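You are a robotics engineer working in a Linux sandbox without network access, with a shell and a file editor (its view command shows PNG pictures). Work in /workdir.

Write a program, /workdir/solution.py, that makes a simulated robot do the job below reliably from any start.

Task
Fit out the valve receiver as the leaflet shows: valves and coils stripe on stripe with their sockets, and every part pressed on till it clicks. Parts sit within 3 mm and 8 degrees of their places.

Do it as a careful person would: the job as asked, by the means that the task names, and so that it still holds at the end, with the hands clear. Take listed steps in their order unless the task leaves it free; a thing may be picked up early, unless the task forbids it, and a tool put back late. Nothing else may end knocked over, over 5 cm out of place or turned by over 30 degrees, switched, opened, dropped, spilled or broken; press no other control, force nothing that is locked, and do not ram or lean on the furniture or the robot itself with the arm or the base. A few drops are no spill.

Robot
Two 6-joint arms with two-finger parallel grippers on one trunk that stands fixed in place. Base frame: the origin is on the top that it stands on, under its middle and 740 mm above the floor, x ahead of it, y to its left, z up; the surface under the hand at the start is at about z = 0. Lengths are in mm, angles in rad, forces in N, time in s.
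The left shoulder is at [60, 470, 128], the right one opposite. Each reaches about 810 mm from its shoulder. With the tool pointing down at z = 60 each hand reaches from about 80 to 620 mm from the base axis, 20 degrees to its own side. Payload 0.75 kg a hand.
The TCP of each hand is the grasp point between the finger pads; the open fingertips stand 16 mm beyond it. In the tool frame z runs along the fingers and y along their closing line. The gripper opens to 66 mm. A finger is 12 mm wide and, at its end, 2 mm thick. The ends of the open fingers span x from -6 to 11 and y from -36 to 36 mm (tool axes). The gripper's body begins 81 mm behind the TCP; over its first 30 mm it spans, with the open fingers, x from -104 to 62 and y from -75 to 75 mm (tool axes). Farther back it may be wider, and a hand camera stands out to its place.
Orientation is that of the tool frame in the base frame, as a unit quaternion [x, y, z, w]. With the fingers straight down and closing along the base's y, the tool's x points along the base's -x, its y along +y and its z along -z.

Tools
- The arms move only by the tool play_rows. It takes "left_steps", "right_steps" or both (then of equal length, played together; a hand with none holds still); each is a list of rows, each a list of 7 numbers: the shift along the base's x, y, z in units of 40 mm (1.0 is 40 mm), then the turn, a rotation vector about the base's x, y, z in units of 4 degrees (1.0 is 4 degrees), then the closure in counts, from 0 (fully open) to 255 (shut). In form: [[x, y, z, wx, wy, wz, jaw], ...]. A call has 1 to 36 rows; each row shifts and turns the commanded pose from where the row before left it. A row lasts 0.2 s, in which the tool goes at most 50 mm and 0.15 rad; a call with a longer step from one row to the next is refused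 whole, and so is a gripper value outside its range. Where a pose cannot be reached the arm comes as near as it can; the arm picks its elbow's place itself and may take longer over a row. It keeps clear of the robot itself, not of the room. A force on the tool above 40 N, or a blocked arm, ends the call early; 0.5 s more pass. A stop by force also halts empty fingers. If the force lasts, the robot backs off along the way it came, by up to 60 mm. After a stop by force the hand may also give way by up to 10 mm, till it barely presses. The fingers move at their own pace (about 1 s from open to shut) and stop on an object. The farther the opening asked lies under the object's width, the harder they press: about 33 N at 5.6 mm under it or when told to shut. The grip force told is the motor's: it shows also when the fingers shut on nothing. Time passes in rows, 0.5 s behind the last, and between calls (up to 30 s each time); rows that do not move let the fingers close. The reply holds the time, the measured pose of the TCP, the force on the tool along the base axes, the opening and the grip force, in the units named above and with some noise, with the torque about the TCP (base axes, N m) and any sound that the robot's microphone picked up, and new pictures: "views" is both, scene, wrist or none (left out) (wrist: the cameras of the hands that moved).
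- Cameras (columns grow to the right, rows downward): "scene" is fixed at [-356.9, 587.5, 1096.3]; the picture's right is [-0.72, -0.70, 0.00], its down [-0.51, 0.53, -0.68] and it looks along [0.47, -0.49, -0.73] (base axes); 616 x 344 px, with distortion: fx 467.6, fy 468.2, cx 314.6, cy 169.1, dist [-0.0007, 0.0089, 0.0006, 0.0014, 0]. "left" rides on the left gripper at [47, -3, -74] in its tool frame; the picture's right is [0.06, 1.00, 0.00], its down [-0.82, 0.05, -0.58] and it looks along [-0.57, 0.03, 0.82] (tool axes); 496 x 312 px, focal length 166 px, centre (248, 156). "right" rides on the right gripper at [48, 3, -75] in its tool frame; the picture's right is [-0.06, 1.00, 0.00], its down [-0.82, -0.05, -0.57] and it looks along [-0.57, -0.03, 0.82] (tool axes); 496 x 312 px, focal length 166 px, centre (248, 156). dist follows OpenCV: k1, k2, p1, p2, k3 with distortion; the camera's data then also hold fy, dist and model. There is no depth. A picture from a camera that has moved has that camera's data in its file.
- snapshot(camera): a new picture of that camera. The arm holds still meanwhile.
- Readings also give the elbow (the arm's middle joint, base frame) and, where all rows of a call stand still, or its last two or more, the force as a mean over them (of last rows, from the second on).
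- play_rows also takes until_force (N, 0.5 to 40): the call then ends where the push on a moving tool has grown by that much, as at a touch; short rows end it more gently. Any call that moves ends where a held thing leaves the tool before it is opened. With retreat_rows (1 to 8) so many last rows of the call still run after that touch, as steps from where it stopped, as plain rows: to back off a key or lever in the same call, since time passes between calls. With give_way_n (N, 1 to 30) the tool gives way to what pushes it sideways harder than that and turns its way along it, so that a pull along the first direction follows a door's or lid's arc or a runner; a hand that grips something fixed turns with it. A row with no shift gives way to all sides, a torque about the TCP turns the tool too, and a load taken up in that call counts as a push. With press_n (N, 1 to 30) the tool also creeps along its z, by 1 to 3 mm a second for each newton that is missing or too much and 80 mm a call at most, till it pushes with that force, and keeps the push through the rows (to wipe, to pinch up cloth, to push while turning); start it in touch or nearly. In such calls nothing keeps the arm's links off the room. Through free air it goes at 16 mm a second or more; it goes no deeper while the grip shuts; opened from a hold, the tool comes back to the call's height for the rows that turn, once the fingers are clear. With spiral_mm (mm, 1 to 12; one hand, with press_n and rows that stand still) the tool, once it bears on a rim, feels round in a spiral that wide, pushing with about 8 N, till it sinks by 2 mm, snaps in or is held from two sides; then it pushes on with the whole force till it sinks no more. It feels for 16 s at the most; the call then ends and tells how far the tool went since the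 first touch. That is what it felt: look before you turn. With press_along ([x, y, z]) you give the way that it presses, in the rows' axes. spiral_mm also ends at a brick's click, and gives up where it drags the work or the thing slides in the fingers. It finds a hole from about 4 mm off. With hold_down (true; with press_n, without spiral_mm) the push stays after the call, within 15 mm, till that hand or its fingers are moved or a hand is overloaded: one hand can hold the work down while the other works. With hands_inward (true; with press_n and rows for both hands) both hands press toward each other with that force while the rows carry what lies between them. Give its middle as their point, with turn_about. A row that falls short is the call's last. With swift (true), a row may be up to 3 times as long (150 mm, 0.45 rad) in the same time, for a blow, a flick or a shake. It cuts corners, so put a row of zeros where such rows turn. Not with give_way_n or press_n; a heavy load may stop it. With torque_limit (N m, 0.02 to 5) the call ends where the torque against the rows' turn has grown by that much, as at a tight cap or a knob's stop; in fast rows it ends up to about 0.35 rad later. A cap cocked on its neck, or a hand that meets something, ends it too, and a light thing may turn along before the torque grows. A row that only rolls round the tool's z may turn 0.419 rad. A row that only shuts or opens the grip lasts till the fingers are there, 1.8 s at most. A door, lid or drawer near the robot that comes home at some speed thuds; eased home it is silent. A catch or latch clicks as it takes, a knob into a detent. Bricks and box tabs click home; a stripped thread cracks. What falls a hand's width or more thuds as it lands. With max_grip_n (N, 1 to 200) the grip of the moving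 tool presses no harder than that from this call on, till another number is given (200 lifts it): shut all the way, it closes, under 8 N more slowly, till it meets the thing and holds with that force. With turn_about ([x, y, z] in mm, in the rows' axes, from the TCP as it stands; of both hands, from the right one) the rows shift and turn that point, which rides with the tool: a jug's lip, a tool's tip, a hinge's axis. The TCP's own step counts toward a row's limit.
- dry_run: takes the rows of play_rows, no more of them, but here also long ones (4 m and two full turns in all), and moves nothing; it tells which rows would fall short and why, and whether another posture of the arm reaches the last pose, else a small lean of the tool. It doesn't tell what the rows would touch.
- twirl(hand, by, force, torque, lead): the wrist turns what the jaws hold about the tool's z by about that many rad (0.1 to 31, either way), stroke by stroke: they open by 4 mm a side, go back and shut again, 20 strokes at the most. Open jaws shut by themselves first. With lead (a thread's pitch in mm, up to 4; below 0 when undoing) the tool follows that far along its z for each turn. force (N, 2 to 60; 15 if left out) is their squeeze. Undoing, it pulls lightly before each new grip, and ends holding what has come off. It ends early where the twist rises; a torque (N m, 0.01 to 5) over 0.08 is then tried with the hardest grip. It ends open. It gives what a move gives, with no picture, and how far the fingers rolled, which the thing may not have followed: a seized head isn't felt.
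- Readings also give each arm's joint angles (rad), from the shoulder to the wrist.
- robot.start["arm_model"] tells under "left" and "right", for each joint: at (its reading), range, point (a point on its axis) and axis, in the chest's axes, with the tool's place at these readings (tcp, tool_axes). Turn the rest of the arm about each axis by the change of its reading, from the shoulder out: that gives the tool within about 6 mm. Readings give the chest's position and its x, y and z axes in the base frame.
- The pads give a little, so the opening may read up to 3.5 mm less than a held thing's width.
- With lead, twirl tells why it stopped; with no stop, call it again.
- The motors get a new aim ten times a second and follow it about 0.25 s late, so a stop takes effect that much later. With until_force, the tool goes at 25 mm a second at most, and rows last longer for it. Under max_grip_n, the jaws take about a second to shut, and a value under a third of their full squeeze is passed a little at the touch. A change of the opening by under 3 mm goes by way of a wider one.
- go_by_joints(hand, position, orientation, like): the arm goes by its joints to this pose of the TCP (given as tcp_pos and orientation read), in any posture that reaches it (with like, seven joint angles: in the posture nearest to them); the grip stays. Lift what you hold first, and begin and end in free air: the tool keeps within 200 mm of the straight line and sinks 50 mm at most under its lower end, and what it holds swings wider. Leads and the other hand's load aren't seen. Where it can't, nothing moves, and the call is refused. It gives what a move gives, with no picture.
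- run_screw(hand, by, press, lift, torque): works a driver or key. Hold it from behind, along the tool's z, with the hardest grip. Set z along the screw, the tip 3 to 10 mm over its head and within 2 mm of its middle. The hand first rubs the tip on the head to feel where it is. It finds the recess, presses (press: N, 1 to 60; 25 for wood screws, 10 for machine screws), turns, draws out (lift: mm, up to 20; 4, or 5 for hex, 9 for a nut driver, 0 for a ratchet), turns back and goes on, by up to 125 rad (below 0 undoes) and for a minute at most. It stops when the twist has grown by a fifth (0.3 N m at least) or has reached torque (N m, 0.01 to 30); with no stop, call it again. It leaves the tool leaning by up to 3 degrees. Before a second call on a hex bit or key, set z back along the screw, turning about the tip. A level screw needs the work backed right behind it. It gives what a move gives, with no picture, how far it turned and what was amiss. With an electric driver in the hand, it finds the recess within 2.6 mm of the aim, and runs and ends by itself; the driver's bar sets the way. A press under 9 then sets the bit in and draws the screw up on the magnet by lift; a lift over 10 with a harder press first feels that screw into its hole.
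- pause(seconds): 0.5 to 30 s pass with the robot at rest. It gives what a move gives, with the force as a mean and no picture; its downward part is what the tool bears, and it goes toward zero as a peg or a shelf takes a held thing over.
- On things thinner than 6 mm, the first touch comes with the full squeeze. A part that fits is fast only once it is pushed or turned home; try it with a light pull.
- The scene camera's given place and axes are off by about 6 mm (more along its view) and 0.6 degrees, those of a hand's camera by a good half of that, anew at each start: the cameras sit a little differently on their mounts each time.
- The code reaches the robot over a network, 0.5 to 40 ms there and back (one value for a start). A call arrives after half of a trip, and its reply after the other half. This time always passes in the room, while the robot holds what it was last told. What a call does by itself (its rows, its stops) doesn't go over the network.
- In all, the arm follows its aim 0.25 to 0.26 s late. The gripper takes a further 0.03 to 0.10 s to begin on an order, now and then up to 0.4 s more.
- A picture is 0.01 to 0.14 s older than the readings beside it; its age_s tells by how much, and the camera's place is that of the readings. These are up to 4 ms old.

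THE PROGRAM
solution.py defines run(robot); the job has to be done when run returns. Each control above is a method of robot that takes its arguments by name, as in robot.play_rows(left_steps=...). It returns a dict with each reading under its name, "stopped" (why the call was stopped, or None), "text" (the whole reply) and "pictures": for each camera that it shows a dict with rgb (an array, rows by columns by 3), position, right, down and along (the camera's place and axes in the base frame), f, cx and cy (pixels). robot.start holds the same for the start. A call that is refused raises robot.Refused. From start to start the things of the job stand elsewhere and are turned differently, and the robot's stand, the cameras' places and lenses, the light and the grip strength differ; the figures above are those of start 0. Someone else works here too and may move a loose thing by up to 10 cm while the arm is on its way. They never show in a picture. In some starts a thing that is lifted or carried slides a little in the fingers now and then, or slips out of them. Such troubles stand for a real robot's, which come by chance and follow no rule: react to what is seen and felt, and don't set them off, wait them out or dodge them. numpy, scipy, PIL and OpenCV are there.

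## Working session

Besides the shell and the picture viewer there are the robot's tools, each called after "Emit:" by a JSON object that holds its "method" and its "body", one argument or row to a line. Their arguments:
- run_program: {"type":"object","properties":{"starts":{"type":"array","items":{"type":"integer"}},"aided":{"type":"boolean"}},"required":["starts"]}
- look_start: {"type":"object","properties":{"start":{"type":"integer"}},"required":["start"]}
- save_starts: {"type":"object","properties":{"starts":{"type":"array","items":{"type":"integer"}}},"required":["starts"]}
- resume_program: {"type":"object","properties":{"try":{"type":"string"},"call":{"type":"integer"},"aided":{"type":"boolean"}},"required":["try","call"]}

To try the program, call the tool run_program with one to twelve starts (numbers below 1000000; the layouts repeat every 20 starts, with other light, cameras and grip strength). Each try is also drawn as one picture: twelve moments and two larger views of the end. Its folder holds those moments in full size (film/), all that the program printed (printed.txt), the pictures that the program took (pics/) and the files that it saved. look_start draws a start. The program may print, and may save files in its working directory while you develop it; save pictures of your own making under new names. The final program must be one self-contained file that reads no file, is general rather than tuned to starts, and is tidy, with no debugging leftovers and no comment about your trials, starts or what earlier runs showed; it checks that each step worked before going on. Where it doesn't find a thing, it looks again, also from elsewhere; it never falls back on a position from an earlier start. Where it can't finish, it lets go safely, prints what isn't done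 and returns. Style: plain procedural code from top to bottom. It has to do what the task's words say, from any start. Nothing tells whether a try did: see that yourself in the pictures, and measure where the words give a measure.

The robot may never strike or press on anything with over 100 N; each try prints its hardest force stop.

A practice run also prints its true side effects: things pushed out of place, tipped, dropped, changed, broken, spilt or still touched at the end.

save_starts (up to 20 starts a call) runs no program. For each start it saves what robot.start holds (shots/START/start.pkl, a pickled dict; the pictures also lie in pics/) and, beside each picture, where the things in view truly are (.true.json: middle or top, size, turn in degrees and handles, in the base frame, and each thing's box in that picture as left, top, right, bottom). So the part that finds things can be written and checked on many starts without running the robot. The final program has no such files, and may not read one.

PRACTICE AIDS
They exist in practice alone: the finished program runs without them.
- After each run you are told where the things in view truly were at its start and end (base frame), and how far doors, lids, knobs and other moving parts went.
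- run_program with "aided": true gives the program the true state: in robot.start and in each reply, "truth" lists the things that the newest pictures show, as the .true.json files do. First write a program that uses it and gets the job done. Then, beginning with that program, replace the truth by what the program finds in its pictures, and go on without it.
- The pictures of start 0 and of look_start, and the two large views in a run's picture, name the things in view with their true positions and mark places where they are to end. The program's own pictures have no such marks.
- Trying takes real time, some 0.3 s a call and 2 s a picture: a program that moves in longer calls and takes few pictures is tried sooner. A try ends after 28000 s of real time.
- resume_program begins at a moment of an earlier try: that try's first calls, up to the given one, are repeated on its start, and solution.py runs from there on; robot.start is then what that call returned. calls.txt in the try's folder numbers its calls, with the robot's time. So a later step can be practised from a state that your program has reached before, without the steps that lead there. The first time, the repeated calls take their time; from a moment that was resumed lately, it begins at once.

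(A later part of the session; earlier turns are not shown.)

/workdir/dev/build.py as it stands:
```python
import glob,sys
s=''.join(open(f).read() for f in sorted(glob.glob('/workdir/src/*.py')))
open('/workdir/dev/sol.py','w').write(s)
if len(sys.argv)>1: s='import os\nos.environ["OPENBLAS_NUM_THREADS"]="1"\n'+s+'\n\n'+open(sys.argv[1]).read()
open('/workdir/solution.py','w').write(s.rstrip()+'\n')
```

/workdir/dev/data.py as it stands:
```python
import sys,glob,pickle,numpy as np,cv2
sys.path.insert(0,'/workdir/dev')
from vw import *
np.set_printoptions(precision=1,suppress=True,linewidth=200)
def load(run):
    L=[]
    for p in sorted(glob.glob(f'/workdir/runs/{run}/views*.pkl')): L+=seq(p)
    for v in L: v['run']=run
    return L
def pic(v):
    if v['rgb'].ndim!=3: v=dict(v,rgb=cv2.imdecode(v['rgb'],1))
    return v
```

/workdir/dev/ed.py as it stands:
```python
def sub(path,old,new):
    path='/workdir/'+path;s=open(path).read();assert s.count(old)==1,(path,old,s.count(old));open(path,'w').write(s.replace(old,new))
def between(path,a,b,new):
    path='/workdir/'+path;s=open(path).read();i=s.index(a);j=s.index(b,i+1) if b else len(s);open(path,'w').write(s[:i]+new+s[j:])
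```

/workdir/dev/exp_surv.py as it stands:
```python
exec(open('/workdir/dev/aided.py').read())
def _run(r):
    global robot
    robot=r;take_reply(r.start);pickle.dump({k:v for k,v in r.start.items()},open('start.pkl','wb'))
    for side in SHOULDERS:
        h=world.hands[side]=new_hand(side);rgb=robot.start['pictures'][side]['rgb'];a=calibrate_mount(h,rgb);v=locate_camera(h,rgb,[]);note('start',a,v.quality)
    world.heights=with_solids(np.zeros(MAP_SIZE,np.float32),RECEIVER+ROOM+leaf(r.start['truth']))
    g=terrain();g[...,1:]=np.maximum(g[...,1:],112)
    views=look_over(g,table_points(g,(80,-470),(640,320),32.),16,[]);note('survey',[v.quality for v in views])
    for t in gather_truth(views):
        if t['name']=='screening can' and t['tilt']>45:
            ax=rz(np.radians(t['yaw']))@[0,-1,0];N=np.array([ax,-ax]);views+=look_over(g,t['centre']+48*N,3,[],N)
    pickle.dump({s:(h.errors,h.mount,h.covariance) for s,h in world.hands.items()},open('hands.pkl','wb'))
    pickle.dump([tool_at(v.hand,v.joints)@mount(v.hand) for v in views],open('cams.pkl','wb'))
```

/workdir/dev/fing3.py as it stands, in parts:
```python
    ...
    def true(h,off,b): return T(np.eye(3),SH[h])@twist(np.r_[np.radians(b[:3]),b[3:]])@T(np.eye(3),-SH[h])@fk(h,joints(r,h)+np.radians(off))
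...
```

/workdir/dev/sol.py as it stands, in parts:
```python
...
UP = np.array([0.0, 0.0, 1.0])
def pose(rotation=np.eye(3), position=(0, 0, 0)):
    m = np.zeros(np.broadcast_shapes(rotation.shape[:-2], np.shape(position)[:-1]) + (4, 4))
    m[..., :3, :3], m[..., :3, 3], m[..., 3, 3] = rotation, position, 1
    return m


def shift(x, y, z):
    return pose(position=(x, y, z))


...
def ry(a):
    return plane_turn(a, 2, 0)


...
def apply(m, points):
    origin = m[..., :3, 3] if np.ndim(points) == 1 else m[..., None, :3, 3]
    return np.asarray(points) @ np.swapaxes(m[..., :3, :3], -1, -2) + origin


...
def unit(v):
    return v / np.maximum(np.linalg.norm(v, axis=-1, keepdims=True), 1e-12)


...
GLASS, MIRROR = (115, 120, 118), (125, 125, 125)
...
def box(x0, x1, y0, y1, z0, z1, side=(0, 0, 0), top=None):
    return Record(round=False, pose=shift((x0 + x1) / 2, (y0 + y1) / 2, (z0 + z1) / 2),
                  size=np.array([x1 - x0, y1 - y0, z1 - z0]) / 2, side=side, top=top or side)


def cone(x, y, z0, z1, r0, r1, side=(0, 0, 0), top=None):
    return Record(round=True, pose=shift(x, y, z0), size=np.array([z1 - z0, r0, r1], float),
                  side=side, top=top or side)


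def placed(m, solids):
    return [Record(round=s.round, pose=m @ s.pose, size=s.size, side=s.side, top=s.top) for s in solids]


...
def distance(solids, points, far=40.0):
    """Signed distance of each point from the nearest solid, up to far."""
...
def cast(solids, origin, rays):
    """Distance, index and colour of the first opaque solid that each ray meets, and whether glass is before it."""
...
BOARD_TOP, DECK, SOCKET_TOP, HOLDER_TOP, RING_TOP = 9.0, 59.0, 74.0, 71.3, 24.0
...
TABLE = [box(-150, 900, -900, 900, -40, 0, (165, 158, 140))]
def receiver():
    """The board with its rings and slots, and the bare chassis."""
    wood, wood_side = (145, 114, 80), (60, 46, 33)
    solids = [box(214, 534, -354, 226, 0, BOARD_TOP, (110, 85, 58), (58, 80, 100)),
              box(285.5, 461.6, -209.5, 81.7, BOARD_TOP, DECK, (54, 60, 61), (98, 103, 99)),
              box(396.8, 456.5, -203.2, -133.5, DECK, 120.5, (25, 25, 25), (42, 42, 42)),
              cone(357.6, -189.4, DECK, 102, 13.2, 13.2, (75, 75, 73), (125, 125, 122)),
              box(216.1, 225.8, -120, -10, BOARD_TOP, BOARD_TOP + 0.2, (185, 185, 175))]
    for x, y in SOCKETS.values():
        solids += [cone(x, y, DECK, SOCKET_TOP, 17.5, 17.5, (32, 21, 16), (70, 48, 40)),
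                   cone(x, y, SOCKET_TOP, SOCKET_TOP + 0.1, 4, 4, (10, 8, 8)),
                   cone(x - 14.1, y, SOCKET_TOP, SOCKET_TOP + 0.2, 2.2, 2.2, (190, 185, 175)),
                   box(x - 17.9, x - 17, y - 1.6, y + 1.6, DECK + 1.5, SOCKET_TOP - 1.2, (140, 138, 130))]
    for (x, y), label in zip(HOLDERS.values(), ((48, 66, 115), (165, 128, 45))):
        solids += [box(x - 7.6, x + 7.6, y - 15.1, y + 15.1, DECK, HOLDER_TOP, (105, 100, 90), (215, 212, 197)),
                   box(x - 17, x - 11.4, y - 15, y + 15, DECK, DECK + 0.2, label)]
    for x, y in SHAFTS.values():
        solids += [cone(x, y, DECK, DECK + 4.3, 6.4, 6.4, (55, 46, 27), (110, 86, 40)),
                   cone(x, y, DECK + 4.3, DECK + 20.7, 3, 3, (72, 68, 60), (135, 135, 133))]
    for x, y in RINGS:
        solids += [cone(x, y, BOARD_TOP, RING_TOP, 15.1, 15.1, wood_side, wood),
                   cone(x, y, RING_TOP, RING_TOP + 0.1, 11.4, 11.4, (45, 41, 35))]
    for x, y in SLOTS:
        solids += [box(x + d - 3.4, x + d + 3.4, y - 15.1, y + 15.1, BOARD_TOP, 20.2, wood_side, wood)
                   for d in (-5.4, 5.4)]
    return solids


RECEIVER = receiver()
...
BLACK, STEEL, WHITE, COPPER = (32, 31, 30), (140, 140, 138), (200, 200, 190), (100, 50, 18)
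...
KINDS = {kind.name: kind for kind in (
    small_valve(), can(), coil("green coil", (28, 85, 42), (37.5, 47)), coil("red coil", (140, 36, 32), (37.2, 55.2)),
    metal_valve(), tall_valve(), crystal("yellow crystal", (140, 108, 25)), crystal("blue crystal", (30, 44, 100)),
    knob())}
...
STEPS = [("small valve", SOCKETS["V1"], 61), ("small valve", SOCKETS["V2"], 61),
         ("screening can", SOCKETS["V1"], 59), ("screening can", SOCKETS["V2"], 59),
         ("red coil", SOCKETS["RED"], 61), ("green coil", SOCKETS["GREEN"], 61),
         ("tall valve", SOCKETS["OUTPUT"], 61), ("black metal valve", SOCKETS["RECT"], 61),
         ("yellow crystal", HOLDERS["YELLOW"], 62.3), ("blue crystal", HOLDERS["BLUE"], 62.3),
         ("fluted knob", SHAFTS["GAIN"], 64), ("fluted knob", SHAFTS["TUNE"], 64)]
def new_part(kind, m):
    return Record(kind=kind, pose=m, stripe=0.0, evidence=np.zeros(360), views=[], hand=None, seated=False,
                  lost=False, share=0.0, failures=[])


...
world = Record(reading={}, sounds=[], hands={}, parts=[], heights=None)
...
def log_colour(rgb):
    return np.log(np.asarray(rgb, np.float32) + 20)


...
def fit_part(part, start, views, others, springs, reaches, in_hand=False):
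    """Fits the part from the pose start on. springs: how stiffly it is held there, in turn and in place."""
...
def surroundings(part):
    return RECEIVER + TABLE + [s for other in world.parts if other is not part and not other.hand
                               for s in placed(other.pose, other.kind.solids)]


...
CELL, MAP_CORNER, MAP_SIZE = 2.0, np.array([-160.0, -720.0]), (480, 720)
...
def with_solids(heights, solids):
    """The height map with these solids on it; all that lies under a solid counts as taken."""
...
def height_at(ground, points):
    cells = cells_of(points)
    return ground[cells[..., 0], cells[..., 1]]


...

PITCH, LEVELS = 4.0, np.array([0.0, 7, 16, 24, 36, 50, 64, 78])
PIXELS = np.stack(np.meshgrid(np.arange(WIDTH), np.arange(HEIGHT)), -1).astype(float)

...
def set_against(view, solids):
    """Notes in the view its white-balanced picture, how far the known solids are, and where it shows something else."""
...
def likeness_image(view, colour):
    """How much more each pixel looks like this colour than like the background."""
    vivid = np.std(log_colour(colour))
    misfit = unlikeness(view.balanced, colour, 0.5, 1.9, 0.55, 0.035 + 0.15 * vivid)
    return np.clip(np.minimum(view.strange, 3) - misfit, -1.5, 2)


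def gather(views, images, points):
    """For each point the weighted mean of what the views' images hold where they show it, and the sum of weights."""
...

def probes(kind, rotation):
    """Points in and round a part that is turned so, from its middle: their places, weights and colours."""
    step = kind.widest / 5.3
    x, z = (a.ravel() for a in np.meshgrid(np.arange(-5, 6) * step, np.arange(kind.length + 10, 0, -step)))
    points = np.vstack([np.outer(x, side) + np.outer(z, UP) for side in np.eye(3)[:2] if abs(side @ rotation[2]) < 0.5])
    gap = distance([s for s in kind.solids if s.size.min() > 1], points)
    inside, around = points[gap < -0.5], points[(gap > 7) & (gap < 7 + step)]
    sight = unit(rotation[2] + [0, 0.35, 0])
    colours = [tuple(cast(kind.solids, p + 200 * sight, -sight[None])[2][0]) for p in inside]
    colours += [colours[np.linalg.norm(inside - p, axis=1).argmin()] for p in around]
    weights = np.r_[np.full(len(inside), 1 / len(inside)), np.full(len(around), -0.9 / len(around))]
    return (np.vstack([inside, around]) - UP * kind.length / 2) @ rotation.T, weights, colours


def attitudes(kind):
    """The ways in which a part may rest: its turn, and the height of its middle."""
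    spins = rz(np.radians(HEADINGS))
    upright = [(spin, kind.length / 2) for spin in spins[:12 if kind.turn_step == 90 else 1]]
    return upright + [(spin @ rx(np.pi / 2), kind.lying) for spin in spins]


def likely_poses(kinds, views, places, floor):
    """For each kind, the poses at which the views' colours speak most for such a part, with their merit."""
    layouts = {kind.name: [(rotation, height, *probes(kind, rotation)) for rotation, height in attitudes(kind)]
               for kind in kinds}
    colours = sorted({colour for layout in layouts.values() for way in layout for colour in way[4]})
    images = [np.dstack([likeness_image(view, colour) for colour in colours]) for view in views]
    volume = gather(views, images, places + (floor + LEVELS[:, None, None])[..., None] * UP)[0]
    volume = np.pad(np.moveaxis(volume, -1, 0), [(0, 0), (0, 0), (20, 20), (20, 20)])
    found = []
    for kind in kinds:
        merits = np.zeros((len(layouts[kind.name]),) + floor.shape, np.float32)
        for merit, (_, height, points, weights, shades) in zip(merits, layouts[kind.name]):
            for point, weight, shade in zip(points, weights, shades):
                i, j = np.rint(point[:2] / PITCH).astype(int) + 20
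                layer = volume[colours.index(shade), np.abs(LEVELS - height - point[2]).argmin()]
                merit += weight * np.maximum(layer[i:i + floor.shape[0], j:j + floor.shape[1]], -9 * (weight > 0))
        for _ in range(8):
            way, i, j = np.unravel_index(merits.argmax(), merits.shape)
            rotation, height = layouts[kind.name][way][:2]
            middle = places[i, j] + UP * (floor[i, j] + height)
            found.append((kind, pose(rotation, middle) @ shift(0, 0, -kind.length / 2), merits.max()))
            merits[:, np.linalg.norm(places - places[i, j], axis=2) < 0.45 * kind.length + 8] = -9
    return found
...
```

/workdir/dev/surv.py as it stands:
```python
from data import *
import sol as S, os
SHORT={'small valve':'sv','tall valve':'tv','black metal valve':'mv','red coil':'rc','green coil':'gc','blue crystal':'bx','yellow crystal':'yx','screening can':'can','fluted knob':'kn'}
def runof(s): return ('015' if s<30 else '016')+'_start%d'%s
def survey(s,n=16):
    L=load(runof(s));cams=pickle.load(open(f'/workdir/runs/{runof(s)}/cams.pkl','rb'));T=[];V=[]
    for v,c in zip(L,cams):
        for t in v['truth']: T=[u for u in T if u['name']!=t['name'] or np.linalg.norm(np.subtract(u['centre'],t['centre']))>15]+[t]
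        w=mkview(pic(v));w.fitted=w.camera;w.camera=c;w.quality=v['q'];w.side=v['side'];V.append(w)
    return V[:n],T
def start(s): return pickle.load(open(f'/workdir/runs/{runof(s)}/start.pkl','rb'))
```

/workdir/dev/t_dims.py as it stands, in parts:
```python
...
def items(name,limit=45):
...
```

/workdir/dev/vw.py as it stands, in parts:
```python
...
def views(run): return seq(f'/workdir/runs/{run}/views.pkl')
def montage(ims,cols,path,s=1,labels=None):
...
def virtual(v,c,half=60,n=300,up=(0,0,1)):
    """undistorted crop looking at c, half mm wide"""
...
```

View /workdir/v/m.png

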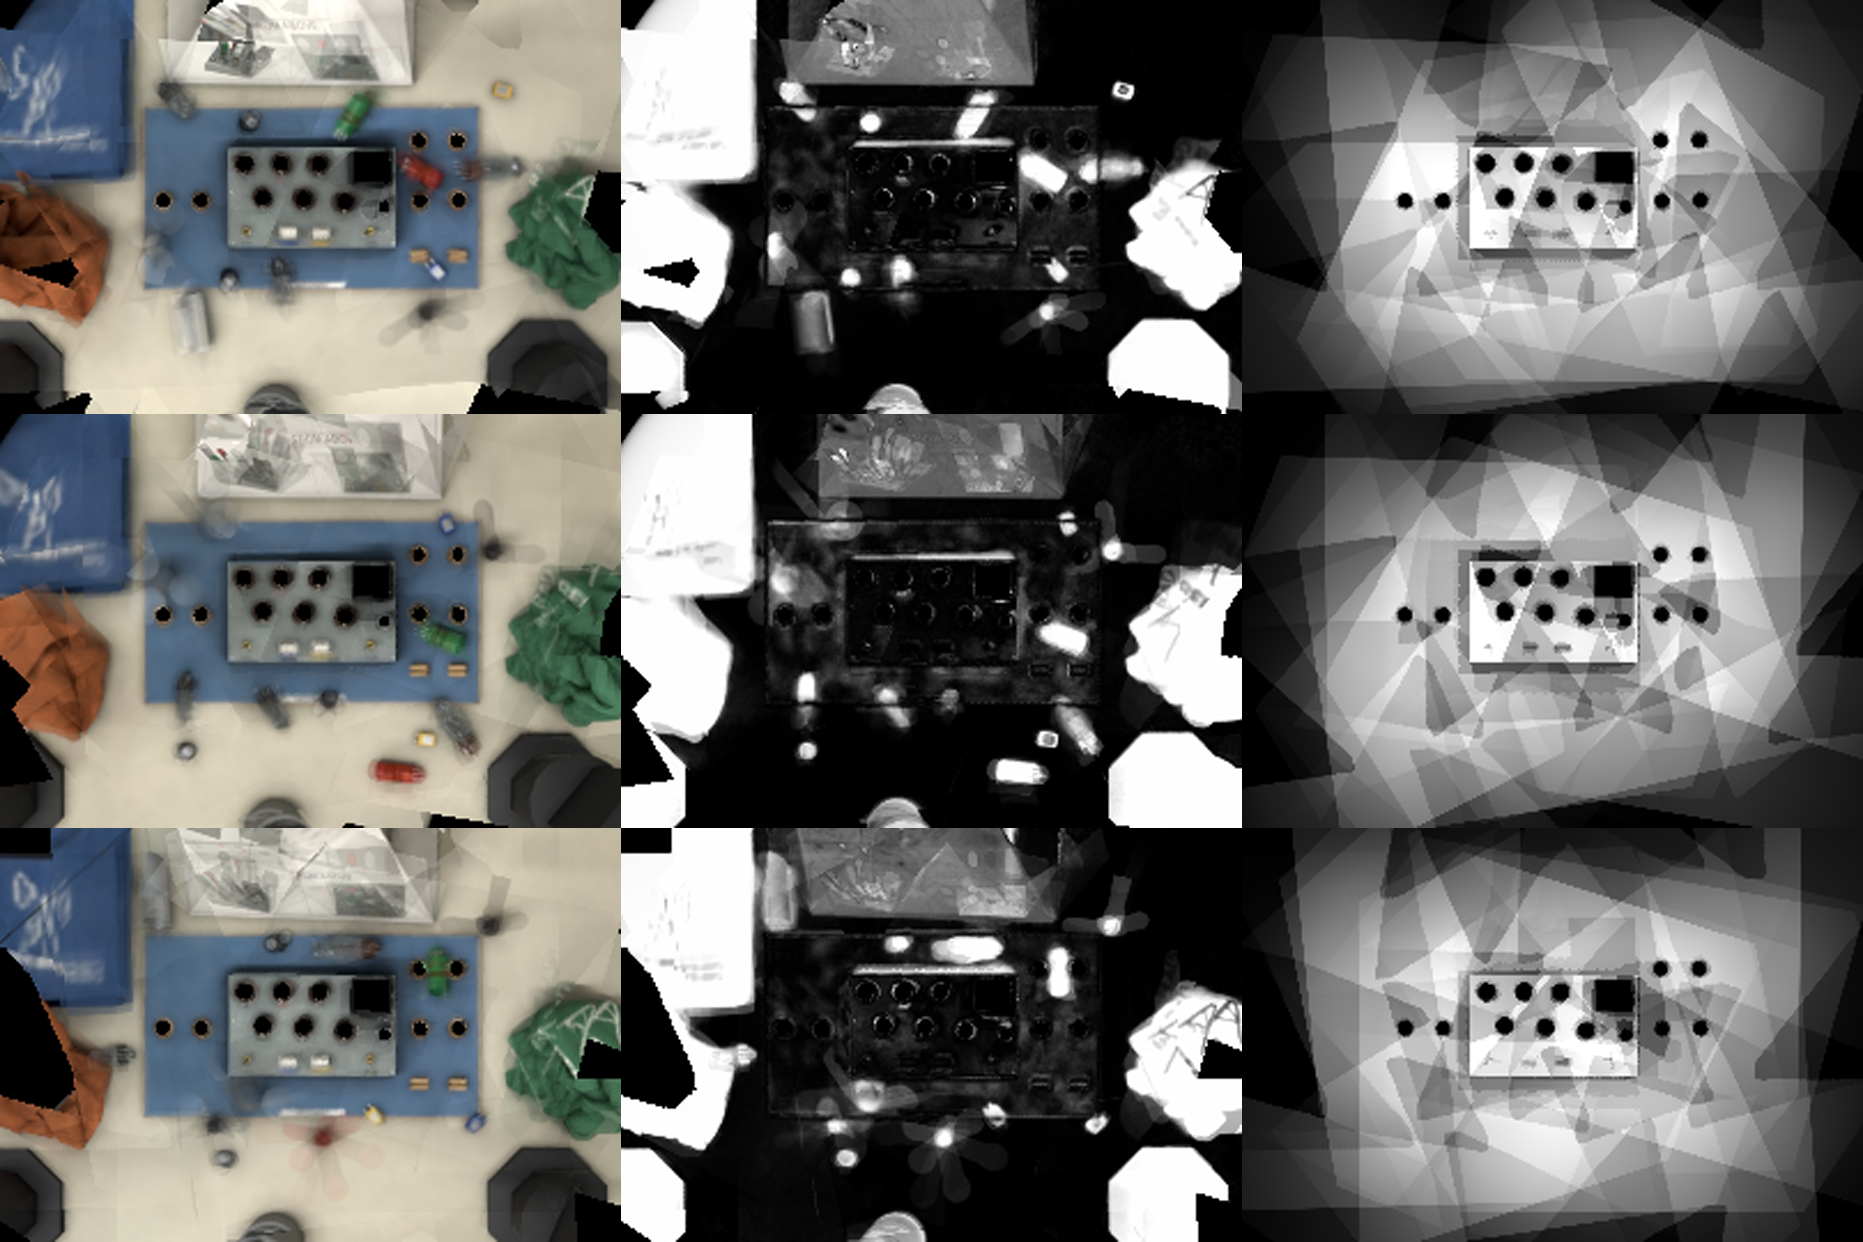

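```bash
cd /workdir; python3 - <<'E'
import sys;sys.path.insert(0,'/workdir/dev')
from ed import *
sub('src/20_things.py','(54, 60, 61), (98, 103, 99)','(42, 47, 48), (98, 103, 99)')
between('src/57_finding.py','def likely_poses',None,'''def floor_between(low, high):
    """A grid of points on the table, the board and the deck, with the board's edge smoothed to a ramp."""
    places = np.dstack(np.meshgrid(*[np.arange(a, b, PITCH) for a, b in zip(low, high)], indexing="ij"))
    heights = height_at(with_solids(np.zeros(MAP_SIZE, np.float32), RECEIVER[:2]), places)
    ramped = cv2.GaussianBlur(np.minimum(heights, BOARD_TOP), (0, 0), 2.5)
    return np.dstack([places, np.where(heights > BOARD_TOP, heights, ramped)])


def clutter_depth(views, floor):
    """How deep each point of the floor lies within a wide stretch that is unseen or covered by something unknown."""
    strange, weights = gather(views, [np.minimum(view.strange, 3)[..., None] for view in views], floor + 8 * UP)
    covered = (strange[..., 0] * (weights + 0.4) >= 2.2 * weights) | (weights < 0.05)
    disc = cv2.getStructuringElement(cv2.MORPH_ELLIPSE, (17, 17))
    return cv2.distanceTransform(cv2.morphologyEx(np.uint8(covered), cv2.MORPH_OPEN, disc), cv2.DIST_L2, 3) * PITCH


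def merit_maps(kinds, views, floor):
    """For each kind, attitude and point of the floor, how much the views' colours speak for such a part."""
    layouts = [[(height, *probes(kind, rotation)) for rotation, height in attitudes(kind)] for kind in kinds]
    colours = sorted({colour for layout in layouts for way in layout for colour in way[3]})
    images = (np.dstack([likeness_image(view, colour) for colour in colours]) for view in views)
    volume = gather(views, images, floor + LEVELS[:, None, None, None] * UP)[0]
    volume = np.pad(np.moveaxis(volume, -1, 0), [(0, 0), (0, 0), (20, 20), (20, 20)])
    maps = [np.zeros((len(layout),) + floor.shape[:2], np.float32) for layout in layouts]
    for merits, layout in zip(maps, layouts):
        for merit, (height, points, weights, shades) in zip(merits, layout):
            for point, weight, shade in zip(points, weights, shades):
                i, j = np.rint(point[:2] / PITCH).astype(int) + 20
                layer = volume[colours.index(shade), np.abs(LEVELS - height - point[2]).argmin()]
                merit += weight * np.maximum(layer[i:i + len(merit), j:j + merit.shape[1]], -9 * (weight > 0))
    return maps


def middle_of(part):
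    return apply(part.pose, UP * part.kind.length / 2)


def best_views(views, point, count):
    worth = [gather([view], [view.image], point[None] + 22 * UP)[1][0] for view in views]
    return [views[i] for i in np.argsort(worth)[::-1][:count] if worth[i] > 0.3 * max(worth)]


def next_guess(kind, merits, floor, views):
    """Takes the best pose out of the merit maps, and fits a part from there on."""
    ways = attitudes(kind)
    way, i, j = np.unravel_index(merits.argmax(), merits.shape)
    rotation, height = ways[way]
    part = new_part(kind, pose(rotation, floor[i, j] + UP * height) @ shift(0, 0, -kind.length / 2))
    part.merit, part.views = merits[way, i, j], best_views(views, middle_of(part), 5)
    near = np.linalg.norm(floor - floor[i, j], axis=2) < 0.25 * kind.length + 6
    for merit, (other, _) in zip(merits, ways):
        merit[near & (other[:, 2] @ rotation[:, 2] > 0.4)] = -9
    if part.views:
        part.pose, shares = fit_part(part, part.pose, part.views, surroundings(part), (100, 100, 60, 0.03, 0.03, 0.15),
                                     (6, 4, 3, 2, 1.5))
        part.share = shares.sum() / (len(shares) + 0.5)
    return part
''')
E
python3 dev/build.py dev/exp_surv.py; cat > dev/t_find.py <<'E'
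import os;os.environ['OPENBLAS_NUM_THREADS']='1'
from surv import *
from sol import *
import time
cv2.setNumThreads(1)
OWN=[cone(0,0,0,40,50,50,(100,100,100))]+[cone(60,y,0,25,105,105,(35,35,35)) for y in (-470,470)]
def leaflet(T):
    c=[t for t in T if 'leaflet' in t['name']];x,y=c[0]['centre'][:2] if c else (659,-64);W=(190,190,178)
    return [box(x-96.5,x+96,y-210,y+210,0,4,W)]+placed(pose(ry(np.radians(27)),(x-86,y,2)),[box(0,2,-210,210,0,297,W)])
for s in map(int,sys.argv[1:]):
    V,T=survey(s);t0=time.time()
    for v in V: set_against(v,RECEIVER+TABLE+OWN+leaflet(T))
    floor=floor_between((60,-520),(660,360));depth=clutter_depth(V,floor);K=list(KINDS.values())
    M=merit_maps(K,V,floor);t1=time.time();out=[]
    for k,m in zip(K,M):
        m[:,depth>8]=-9
        for _ in range(14):
            p=next_guess(k,m,floor,V)
            e=min((np.linalg.norm(middle_of(p)-t['centre']),t['name']) for t in T if t['name'] in KINDS)
            out.append((k.name,p.pose,p.merit,p.share,len(p.views),e))
    pickle.dump(out,open('/tmp/cand%d.pkl'%s,'wb'));print(s,'%.0f %.0f'%(t1-t0,time.time()-t1),end=';',flush=True)
E
(python3 dev/t_find.py 20 21 22 23 24 25 26 27 28 29 & python3 dev/t_find.py 30 31 32 33 34 35 36 37 38 39; wait)
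cat > dev/t_find2.py <<'E'
from surv import *
from sol import *
C={s:pickle.load(open('/tmp/cand%d.pkl'%s,'rb')) for s in range(20,40)}
for n in KINDS:
    print('==',n);good=[];bad=[];miss=[]
    for s,L in C.items():
        T=pickle.load(open('/workdir/dev/true.pkl','rb'))[s]
        for t in T:
            if t[0]==n:
                c=[(x[3],x[2],i%14) for i,x in enumerate(L) if x[0]==n and np.linalg.norm(apply(x[1],UP*KINDS[n].length/2)-t[4]['centre'])<6]
                if c: good.append(max(c)+(s,))
                else: miss.append(s)
        bad+=[(x[3],x[2],SHORT[x[5][1]] if x[5][0]<45 else '-',s) for x in L if x[0]==n and not(x[5][1]==n and x[5][0]<45)]
    print(' miss',miss,'ranks',sorted(g[2] for g in good)[-5:])
    print(' worst true',' '.join('%.2f/%.1f(%d)'%(g[0],g[1],g[3]) for g in sorted(good,key=lambda g:g[0]+.15*g[1])[:7]))
    print(' best false',' '.join('%.2f/%.1f%s(%d)'%b for b in sorted(bad,key=lambda g:-g[0]-.15*g[1])[:6]))
    print(' best void ',' '.join('%.2f/%.1f%s(%d)'%b for b in sorted([b for b in bad if b[2]=='-'],key=lambda g:-g[0]-.15*g[1])[:5]))
E
python3 dev/t_find2.py
```

```text
20 10 7;30 10 8;21 10 8;31 10 8;22 9 7;32 10 7;23 9 7;33 9 8;24 9 8;34 9 7;25 9 7;35 9 8;26 10 7;36 10 8;27 10 8;37 10 7;28 9 8;38 9 8;29 9 8;39 9 6;== small valve
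 miss [] ranks [5, 5, 6, 7, 8]
 worst true 0.30/0.8(39) 0.37/1.0(23) 0.40/0.7(36) 0.33/1.3(20) 0.41/0.9(24) 0.44/0.9(29) 0.46/0.8(38)
 best false 0.33/1.1mv(20) 0.33/1.0mv(32) 0.34/0.9mv(39) 0.34/0.9mv(23) 0.32/1.0mv(25) 0.33/0.9mv(30)
 best void  0.29/0.7-(32) 0.30/0.7-(25) 0.29/0.7-(36) 0.27/0.8-(25) 0.27/0.7-(39)
== screening can
 miss [21, 22, 23, 24, 24, 25, 27, 28, 29, 32, 33, 33, 36, 38, 39] ranks [4, 5, 6, 6, 7]
 worst true 0.22/0.4(26) 0.24/0.6(29) 0.41/0.5(30) 0.48/0.5(28) 0.49/0.5(31) 0.44/0.8(26) 0.50/0.5(31)
 best false 0.36/1.2tv(28) 0.36/1.2tv(28) 0.37/0.9tv(34) 0.39/0.7tv(21) 0.36/0.9tv(34) 0.39/0.7tv(25)
 best void  0.37/0.5-(32) 0.35/0.5-(39) 0.36/0.4-(35) 0.33/0.6-(28) 0.39/0.2-(36)
== green coil
 miss [] ranks [1, 1, 1, 1, 6]
 worst true 0.29/1.1(20) 0.31/1.0(34) 0.30/1.3(26) 0.35/0.9(27) 0.29/1.4(29) 0.36/1.1(24) 0.36/1.2(35)
 best false 0.16/0.9-(21) 0.14/0.9-(22) 0.14/0.8-(29) 0.14/0.8-(30) 0.15/0.7-(25) 0.16/0.6-(22)
 best void  0.16/0.9-(21) 0.14/0.9-(22) 0.14/0.8-(29) 0.14/0.8-(30) 0.15/0.7-(25)
== red coil
 miss [] ranks [1, 1, 1, 1, 1]
 worst true 0.29/1.5(20) 0.39/1.2(28) 0.41/1.2(25) 0.40/1.3(36) 0.40/1.3(37) 0.44/1.0(23) 0.45/1.1(34)
 best false 0.22/0.3mv(29) 0.14/0.6-(27) 0.14/0.6-(23) 0.13/0.6-(39) 0.13/0.5-(31) 0.13/0.5-(22)
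 best void  0.14/0.6-(27) 0.14/0.6-(23) 0.13/0.6-(39) 0.13/0.5-(31) 0.13/0.5-(22)
== black metal valve
 miss [27] ranks [0, 1, 1, 1, 4]
 worst true 0.35/1.3(34) 0.44/1.5(36) 0.49/1.2(21) 0.48/1.3(37) 0.46/1.5(38) 0.52/1.1(24) 0.52/1.4(28)
 best false 0.29/1.4sv(21) 0.33/1.1sv(38) 0.37/0.7sv(27) 0.27/1.3sv(34) 0.25/1.4sv(22) 0.26/1.3sv(21)
 best void  0.30/0.7-(39) 0.24/0.7-(39) 0.25/0.6-(36) 0.26/0.5-(38) 0.26/0.5-(25)
== tall valve
 miss [] ranks [0, 0, 0, 0, 1]
 worst true 0.25/1.0(23) 0.28/0.8(29) 0.32/1.0(33) 0.32/1.2(20) 0.39/0.9(36) 0.34/1.3(32) 0.40/1.1(37)
 best false 0.39/0.9can(23) 0.30/0.7mv(39) 0.26/0.9mv(20) 0.26/0.8mv(25) 0.22/1.0sv(38) 0.26/0.7mv(33)
 best void  0.27/0.5-(32) 0.28/0.3-(30) 0.23/0.6-(30) 0.22/0.7-(32) 0.25/0.5-(31)
== yellow crystal
 miss [20, 21, 22, 23, 24, 25, 26, 27, 28, 29, 30, 31, 32, 33, 34, 35, 36, 37, 38, 39] ranks []
 worst true 
 best false 0.25/1.1sv(27) 0.24/1.2sv(34) 0.23/1.2sv(21) 0.23/1.2sv(21) 0.27/1.0tv(35) 0.24/1.1sv(30)
 best void  0.15/1.1-(28) 0.16/0.9-(32) 0.13/0.9-(20) 0.12/0.9-(23) 0.11/0.8-(27)
== blue crystal
 miss [20, 21, 22, 24, 26, 28, 29, 30, 31, 33, 34, 37, 39] ranks [6, 10, 10, 11, 13]
 worst true 0.32/0.9(35) 0.33/0.9(27) 0.43/0.7(38) 0.45/0.9(25) 0.44/1.0(23) 0.59/0.9(36) 0.59/0.9(32)
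 best false 0.30/1.2sv(30) 0.26/1.2sv(30) 0.27/1.1sv(21) 0.25/1.2sv(21) 0.25/1.2sv(34) 0.24/1.2sv(36)
 best void  0.16/0.9-(32) 0.17/0.9-(35) 0.16/0.9-(35) 0.11/1.1-(28) 0.15/0.9-(20)
== fluted knob
 miss [20, 20, 21, 21, 22, 22, 23, 24, 25, 25, 26, 26, 27, 27, 28, 28, 29, 29, 30, 30, 31, 31, 32, 32, 33, 33, 34, 34, 35, 35, 36, 36, 37, 37, 38, 38, 39, 39] ranks [13, 13]
 worst true 0.58/1.0(23) 0.61/0.9(24)
 best false 0.43/1.5sv(20) 0.39/1.5sv(33) 0.38/1.5sv(33) 0.40/1.4sv(35) 0.38/1.5mv(37) 0.36/1.6mv(37)
 best void  
```

```bash
cd /workdir; cat > /tmp/a.py <<'E'
import sys;sys.path.insert(0,'/workdir/dev')
from surv import *
from sol import *
ims=[]
for s in (21,24,33,36):
    V,T=survey(s)
    for v in V: set_against(v,RECEIVER+TABLE)
    for t in [t for t in T if t['name']=='screening can'][:1]:
        W=best_views(V,np.array(t['centre'],float),5);W=(W+W)[:5]
        for v in W:
            ims.append(virtual(dict(camera=v.camera,rgb=v.rgb),t['centre'],65,160)[0])
            ims.append(virtual(dict(camera=v.camera,rgb=np.uint8(np.dstack([np.clip(v.strange*85,0,255)]*3))),t['centre'],65,160)[0])
montage(ims,10,'/workdir/v/m.png',1)
E
python3 /tmp/a.py
```

```text
(no output)
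```

View /workdir/v/m.png

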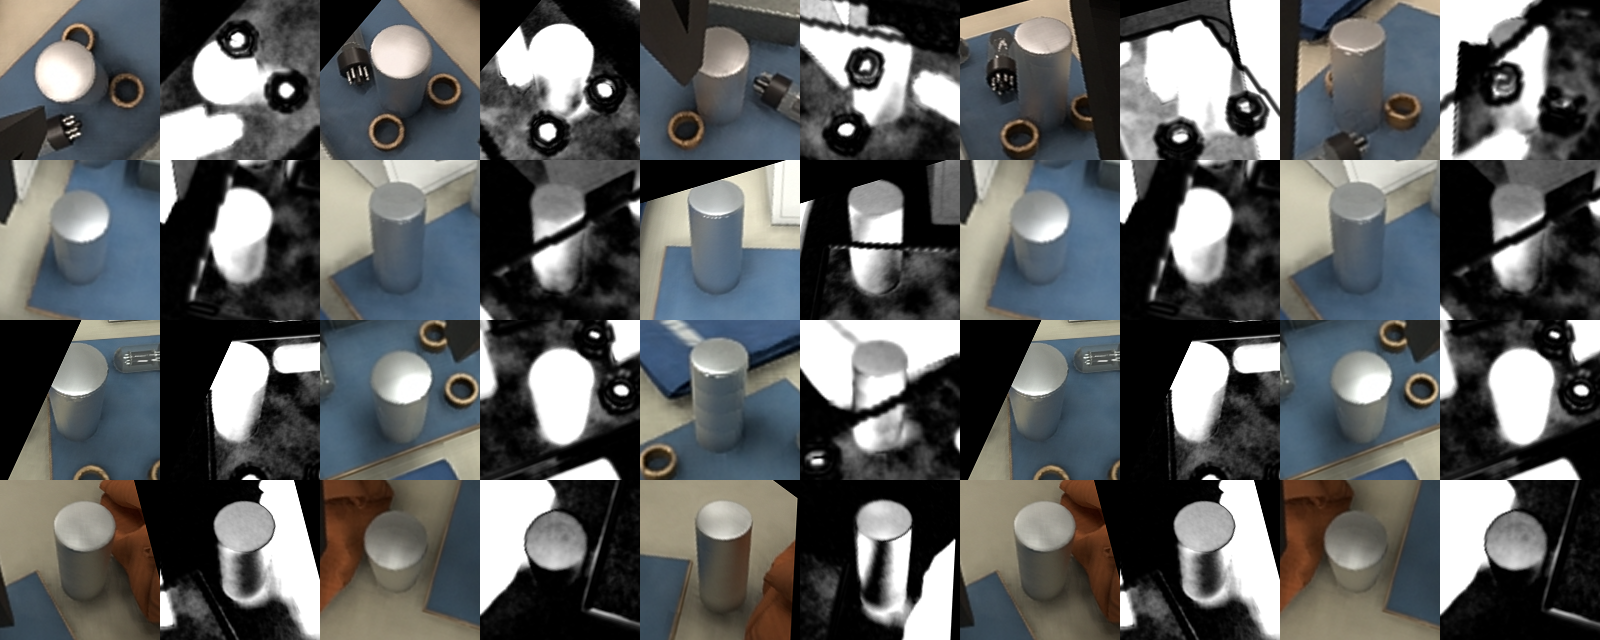

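```bash
cd /workdir; python3 - <<'E'
import sys;sys.path.insert(0,'/workdir/dev')
from ed import *
sub('src/57_finding.py','''PITCH, LEVELS = 4.0, np.array([0.0, 7, 16, 24, 36, 50, 64, 78])
''','''PITCH, LEVELS = 4.0, np.array([4.0, 10, 16, 22, 29, 39, 52, 66, 80, 93, 108])
PALETTE = np.array([BLACK, (66, 68, 68), MIRROR, (140, 36, 32), (28, 85, 42), (140, 108, 25), (30, 44, 100),
                    (75, 36, 28), (75, 36, 12)])
''')
between('src/57_finding.py','def probes','def attitudes','''def probes(kind, rotation, height):
    """Points on and round a part that rests so, with the weight and the colour of the palette for each."""
    solids = placed(pose(rotation, UP * height) @ shift(0, 0, -kind.length / 2), kind.solids)
    step = PITCH * (1 + (kind.length > 50))
    places = np.dstack(np.meshgrid(*[np.arange(-80, 81, step)] * 2)).reshape(-1, 2)
    rays = unit(np.c_[places, np.full(len(places), -3000)])
    depth, index, colours, _ = cast(solids, (3000 + height) * UP, rays)
    points, colours = (3000 + height) * UP + rays[index >= 0] * depth[index >= 0, None], colours[index >= 0]
    if rotation[2, 2] > 0.5:
        core = np.arange(20, kind.length - 10, 5)[:, None] * UP
        points = np.vstack([points, core])
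        colours = np.vstack([colours] + [cast(solids, p + [0, 200, 0], -np.eye(3)[1:2])[2] for p in core])
    shades = np.linalg.norm(log_colour(colours)[:, None] - log_colour(PALETTE), axis=2).argmin(1)
    weights = np.bincount(shades)[shades] ** -0.5
    gaps = np.linalg.norm(places[:, None] - points[:, :2], axis=2)
    ring = np.abs(gaps.min(1) - 5 - 1.3 * step) < step / 2
    nearest = gaps[ring].argmin(1)
    return (np.vstack([points, np.c_[places[ring], points[nearest, 2]]]),
            np.r_[weights / weights.sum(), -0.9 / ring.sum() + 0 * nearest], np.r_[shades, shades[nearest]])


''')
between('src/57_finding.py','def merit_maps','def middle_of','''def colour_volume(views, floor):
    """For each colour of the palette, each level and each point of the floor, how much the views speak for it."""
    images = [np.dstack([likeness_image(view, colour) for colour in PALETTE]) for view in views]
    volume = np.array([gather(views, images, floor + level * UP)[0] for level in LEVELS])
    return np.pad(np.moveaxis(volume, -1, 0), [(0, 0), (0, 0), (20, 20), (20, 20)])


def merit_maps(kind, volume):
    """For each attitude and each point of the floor, how much the colours speak for a part of this kind."""
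    maps = np.zeros((len(attitudes(kind)), *np.subtract(volume.shape[2:], 40)), np.float32)
    for merit, attitude in zip(maps, attitudes(kind)):
        for point, weight, shade in zip(*probes(kind, *attitude)):
            i, j = np.rint(point[:2] / PITCH).astype(int) + 20
            layer = volume[shade, np.abs(LEVELS - point[2]).argmin(), i:i + len(merit), j:j + merit.shape[1]]
            merit += weight * (layer if weight > 0 else np.maximum(layer, 0))
    return maps


''')
open('/workdir/src/57_finding.py','a').write('''

def promise(part):
    return part.share + 0.2 * part.merit


def overlapping(part, others):
    axis = apply(part.pose, np.linspace(0.25, 0.85, 4)[:, None] * part.kind.length * UP)
    return distance([s for other in others for s in placed(other.pose, other.kind.hull)], axis).min() < 3


def pick_out(wanted, views, floor):
    """The likeliest part for each of the wanted kinds, the large ones first; they keep off the parts already known."""
    volume, crowded, found = colour_volume(views, floor), clutter_depth(views, floor) > 8, []
    for large in (True, False):
        missing, guesses = [name for name in wanted if (KINDS[name].length > 50) == large], []
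        known = [part for part in world.parts + found if not part.hand]
        taken = with_solids(np.zeros(MAP_SIZE, np.float32), [s for p in known for s in placed(p.pose, p.kind.hull)])
        for name in dict.fromkeys(missing):
            merits = merit_maps(KINDS[name], volume)
            merits[:, crowded | (height_at(taken, floor) > 0)] = -9
            guesses += [next_guess(KINDS[name], merits, floor, views) for _ in range(8 + 6 * missing.count(name))]
        world.guesses += guesses
        for part in sorted(guesses, key=promise, reverse=True):
            if part.kind.name in missing and not overlapping(part, known):
                missing.remove(part.kind.name)
                known.append(part)
                found.append(part)
    return found
''')
E
python3 dev/build.py dev/exp_surv.py; cat > dev/t_find.py <<'E'
import os;os.environ['OPENBLAS_NUM_THREADS']='1'
from surv import *
from sol import *
import time
cv2.setNumThreads(1)
OWN=[cone(0,0,0,40,50,50,(100,100,100))]+[cone(60,y,0,25,105,105,(35,35,35)) for y in (-470,470)]
def leaflet(T):
    c=[t for t in T if 'leaflet' in t['name']];x,y=c[0]['centre'][:2] if c else (659,-64);W=(190,190,178)
    return [box(x-96.5,x+96,y-210,y+210,0,4,W)]+placed(pose(ry(np.radians(27)),(x-86,y,2)),[box(0,2,-210,210,0,297,W)])
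for s in map(int,sys.argv[1:]):
    V,T=survey(s);t0=time.time();world.guesses=[]
    for v in V: set_against(v,RECEIVER+TABLE+OWN+leaflet(T))
    floor=floor_between((60,-520),(660,360))
    F=pick_out([n for n,_,_ in STEPS],V,floor);out=[]
    for p in world.guesses:
        e=min((np.linalg.norm(middle_of(p)-t['centre']),t['name']) for t in T if t['name'] in KINDS)
        out.append((p.kind.name,p.pose,p.merit,p.share,any(p is f for f in F),e))
    pickle.dump(out,open('/tmp/cand%d.pkl'%s,'wb'))
print('%.0f s'%(time.time()-t0))
E
cat > dev/t_find2.py <<'E'
from surv import *
from sol import *
C={s:pickle.load(open('/tmp/cand%d.pkl'%s,'rb')) for s in range(20,40)};TR=pickle.load(open('/workdir/dev/true.pkl','rb'))
pr=lambda g:g[0]+.2*g[1]
for n in KINDS:
    good=[];bad=[];miss=[];wrong=[]
    for s,L in C.items():
        L=[x for x in L if x[0]==n]
        for t in TR[s]:
            if t[0]==n:
                c=[(x[3],x[2],i) for i,x in enumerate(L) if np.linalg.norm(apply(x[1],UP*KINDS[n].length/2)-t[4]['centre'])<7]
                if c: good.append(max(c,key=pr)+(s,))
                else: miss.append(s)
        bad+=[(x[3],x[2],SHORT[x[5][1]] if x[5][0]<45 else '-',s) for x in L if not(x[5][1]==n and x[5][0]<45)]
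        wrong+=['%d:%.0f%s'%(s,x[5][0],SHORT[x[5][1]]) for x in L if x[4] and (x[5][0]>5 or x[5][1]!=n)]
    print('==',n,'miss',miss,'ranks',sorted(g[2] for g in good)[-4:],'WRONG',*wrong)
    print(' true ',' '.join('%.2f/%.1f(%d)'%(g[0],g[1],g[3]) for g in sorted(good,key=pr)[:6]))
    print(' false',' '.join('%.2f/%.1f%s(%d)'%b for b in sorted(bad,key=pr)[::-1][:4]),'void',' '.join('%.2f/%.1f%s(%d)'%b for b in sorted([b for b in bad if b[2]=='-'],key=pr)[::-1][:3]))
E
cat > dev/all_find.sh <<'E'
cd /workdir; python3 dev/build.py dev/exp_surv.py
(python3 dev/t_find.py 20 21 22 23 24 25 26 27 28 29 & python3 dev/t_find.py 30 31 32 33 34 35 36 37 38 39; wait); python3 dev/t_find2.py
E
sh dev/all_find.sh
```

```text
14 s
13 s
== small valve miss [] ranks [5, 6, 9, 10] WRONG 23:5sv 39:6sv
 true  0.24/1.0(39) 0.33/1.0(23) 0.33/1.2(28) 0.38/1.0(26) 0.30/1.4(37) 0.39/1.0(39)
 false 0.34/1.2mv(25) 0.35/1.2mv(33) 0.33/1.3mv(20) 0.34/1.2mv(39) void 0.24/1.1-(28) 0.27/0.9-(25) 0.25/0.9-(36)
== screening can miss [29] ranks [3, 3, 4, 7] WRONG 29:111sv
 true  0.39/0.9(26) 0.47/0.7(20) 0.47/0.7(31) 0.46/0.8(27) 0.41/1.1(39) 0.50/0.8(31)
 false 0.40/1.0tv(28) 0.37/1.0tv(28) 0.36/0.7-(25) 0.35/0.7-(25) void 0.36/0.7-(25) 0.35/0.7-(25) 0.35/0.6-(39)
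== green coil miss [] ranks [0, 0, 0, 0] WRONG
 true  0.29/1.1(20) 0.35/0.9(27) 0.29/1.4(29) 0.29/1.5(26) 0.37/1.3(24) 0.36/1.3(35)
 false 0.24/0.2mv(29) 0.17/0.4-(21) 0.16/0.5-(21) 0.15/0.4-(22) void 0.17/0.4-(21) 0.16/0.5-(21) 0.15/0.4-(22)
== red coil miss [] ranks [0, 0, 1, 1] WRONG
 true  0.29/1.5(20) 0.43/1.2(23) 0.37/1.5(38) 0.39/1.4(28) 0.40/1.5(36) 0.45/1.2(25)
 false 0.12/0.7-(30) 0.05/1.0-(20) 0.11/0.7-(23) 0.11/0.7-(27) void 0.12/0.7-(30) 0.05/1.0-(20) 0.11/0.7-(23)
== black metal valve miss [37] ranks [0, 1, 2, 4] WRONG 34:6mv 37:15mv
 true  0.35/0.9(34) 0.37/1.0(27) 0.46/1.1(38) 0.52/0.9(24) 0.52/0.9(21) 0.45/1.3(36)
 false 0.33/0.9sv(38) 0.33/0.6sv(39) 0.26/0.9sv(21) 0.24/1.0sv(35) void 0.21/0.9-(31) 0.19/0.9-(38) 0.19/0.9-(31)
== tall valve miss [] ranks [0, 0, 0, 0] WRONG
 true  0.30/1.0(37) 0.35/1.0(36) 0.31/1.2(20) 0.38/0.9(29) 0.36/1.0(26) 0.34/1.1(32)
 false 0.39/1.0can(23) 0.30/0.6mv(39) 0.22/0.8rc(21) 0.26/0.5can(27) void 0.20/0.8-(27) 0.21/0.6-(27) 0.20/0.7-(24)
== yellow crystal miss [23, 29, 31, 33, 39] ranks [8, 11, 11, 11] WRONG 23:178sv 27:9yx 28:7yx 29:235sv 31:136sv 33:123kn 36:5yx 37:5yx 38:14yx 39:69sv
 true  0.17/0.5(38) 0.26/0.4(20) 0.29/0.4(36) 0.22/0.9(24) 0.28/0.6(37) 0.24/0.8(27)
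 false 0.31/0.6kn(21) 0.33/0.4kn(35) 0.31/0.5kn(21) 0.30/0.5kn(35) void 0.22/0.7-(21) 0.22/0.7-(35) 0.25/0.5-(27)
== blue crystal miss [37] ranks [8, 8, 10, 13] WRONG 21:11bx 22:12bx 28:14bx 33:6bx 37:80can 39:11bx
 true  0.23/0.6(39) 0.24/0.9(33) 0.26/0.9(22) 0.25/1.1(21) 0.38/0.6(29) 0.37/0.6(26)
 false 0.31/1.1-(25) 0.31/0.8kn(21) 0.29/1.0-(24) 0.29/0.9kn(32) void 0.31/1.1-(25) 0.29/1.0-(24) 0.23/1.0-(22)
== fluted knob miss [22, 26, 30, 31, 32, 38] ranks [9, 9, 9, 17] WRONG 22:120yx 26:120tv 30:158can 31:168can 32:64sv 38:5kn 38:174yx
 true  0.40/0.7(24) 0.51/0.5(26) 0.49/0.7(39) 0.53/0.7(27) 0.50/0.8(22) 0.52/0.8(31)
 false 0.31/1.1-(28) 0.34/0.9-(28) 0.30/1.0-(31) 0.29/1.0-(23) void 0.31/1.1-(28) 0.34/0.9-(28) 0.30/1.0-(31)
```

```bash
cd /workdir; cat > /tmp/a.py <<'E'
import sys;sys.path.insert(0,'/workdir/dev')
from surv import *
from sol import *
TR=pickle.load(open('/workdir/dev/true.pkl','rb'))
for s,n in ((22,'fluted knob'),(30,'fluted knob'),(23,'yellow crystal'),(29,'yellow crystal'),(37,'blue crystal'),(29,'screening can')):
    print(s,n,[t[4]['centre'] for t in TR[s] if t[0]==n])
    print('   ',' '.join('(%d,%d,%d%s %.2f/%.1f)'%(*apply(x[1],UP*KINDS[n].length/2),'u' if x[1][2,2]>.7 else '',x[3],x[2]) for x in pickle.load(open('/tmp/cand%d.pkl'%s,'rb')) if x[0]==n)[:330])
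ims=[]
for s,n,i in ((22,'fluted knob',1),(30,'fluted knob',1),(23,'yellow crystal',0),(29,'yellow crystal',0),(37,'blue crystal',0),(38,'yellow crystal',0),(29,'screening can',0),(29,'screening can',1)):
    V,T=survey(s)
    for v in V: set_against(v,RECEIVER+TABLE)
    t=[t[4] for t in TR[s] if t[0]==n][i]
    W=best_views(V,np.array(t['centre'],float),5);W=(W*5)[:5]
    for v in W:
        h=65 if 'can' in n else 36
        ims.append(virtual(dict(camera=v.camera,rgb=v.rgb),t['centre'],h,130)[0])
        ims.append(virtual(dict(camera=v.camera,rgb=np.uint8(np.dstack([np.clip(v.strange*85,0,255)]*3))),t['centre'],h,130)[0])
montage(ims,10,'/workdir/v/m.png',1)
E
python3 /tmp/a.py
```

```text
22 fluted knob [[230.0, 54.0, 20.0], [197.0, 221.0, 15.0]]
    (195,224,14u 0.50/0.8) (578,-191,15 0.30/0.8) (577,-189,14 0.31/0.8) (577,-138,15 0.25/0.7) (576,-140,14 0.20/0.7) (578,-180,15 0.24/0.7) (577,-180,14 0.23/0.7) (74,-379,15 0.26/0.7) (75,-378,15 0.20/0.7) (582,-188,11u 0.12/0.7) (577,-123,15 0.25/0.6) (576,-124,14 0.22/0.6) (581,-186,15 0.15/0.6) (580,-137,10u 0.08/0.6) (582,-18
30 fluted knob [[351.0, 252.0, 11.0], [222.0, -78.0, 20.0]]
    (350,254,12u 0.65/1.1) (573,16,14 0.05/0.8) (578,19,14 0.12/0.8) (581,14,9u 0.09/0.7) (583,-146,10u 0.06/0.7) (582,9,14 0.12/0.7) (573,12,14 0.07/0.6) (579,-147,14 0.30/0.6) (578,-146,15 0.27/0.6) (638,-223,15 0.00/0.6) (640,-223,15 0.03/0.6) (578,-137,16 0.35/0.6) (579,-136,14 0.29/0.6) (584,10,14 0.13/0.5) (545,-357,14 0.14/0.
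23 yellow crystal [[531.0, -252.0, 14.0]]
    (345,345,19u 0.11/0.6) (311,298,19u 0.09/0.6) (548,180,6 0.18/0.5) (246,306,19u 0.17/0.5) (88,170,3 0.20/0.5) (296,296,20u 0.10/0.5) (554,177,5 0.17/0.5) (554,182,6 0.17/0.5) (558,181,5 0.15/0.5) (177,329,19u 0.10/0.5) (85,162,5 0.15/0.4) (78,167,6 0.16/0.4) (226,305,19u 0.12/0.4) (83,173,7 0.17/0.4)
29 yellow crystal [[174.0, -93.0, 5.0]]
    (312,299,18u 0.09/0.6) (343,343,19u 0.14/0.5) (245,305,19u 0.13/0.5) (107,130,6 0.26/0.5) (296,296,19u 0.16/0.5) (177,327,19u 0.12/0.5) (112,135,4 0.21/0.5) (241,-30,15 0.15/0.4) (242,-40,15 0.19/0.4) (250,-35,17 0.18/0.4) (103,142,2 0.16/0.4) (226,308,19u 0.17/0.4) (280,295,19u 0.12/0.4) (240,-37,15 0.22/0.3)
37 blue crystal [[215.0, -79.0, 14.0]]
    (503,132,16 0.20/0.9) (500,140,13 0.21/0.9) (503,143,14 0.18/0.9) (512,8,13 0.21/0.9) (415,259,18u 0.16/0.9) (406,349,20u 0.14/0.8) (512,-3,12 0.22/0.8) (510,135,13 0.16/0.8) (508,3,13 0.17/0.8) (519,4,12 0.21/0.7) (476,-175,29u 0.06/0.7) (411,309,18u 0.13/0.7) (477,-158,28u 0.08/0.6) (413,276,18u 0.14/0.6)
29 screening can [[612.0, 182.0, 47.0], [508.0, 7.0, 56.0]]
    (508,8,56u 0.56/0.9) (434,-181,105u 0.16/0.5) (506,-18,29 0.26/0.5) (507,-17,28 0.24/0.5) (581,-172,19 0.35/0.5) (581,-172,19 0.33/0.5) (588,32,22 0.33/0.4) (588,32,21 0.26/0.4) (569,-161,46u 0.21/0.3) (569,-207,48u 0.22/0.3) (488,-353,27 0.25/0.3) (488,-353,27 0.27/0.3) (516,-48,28 0.20/0.2) (515,-49,29 0.17/0.2) (582,-137,19 0
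```

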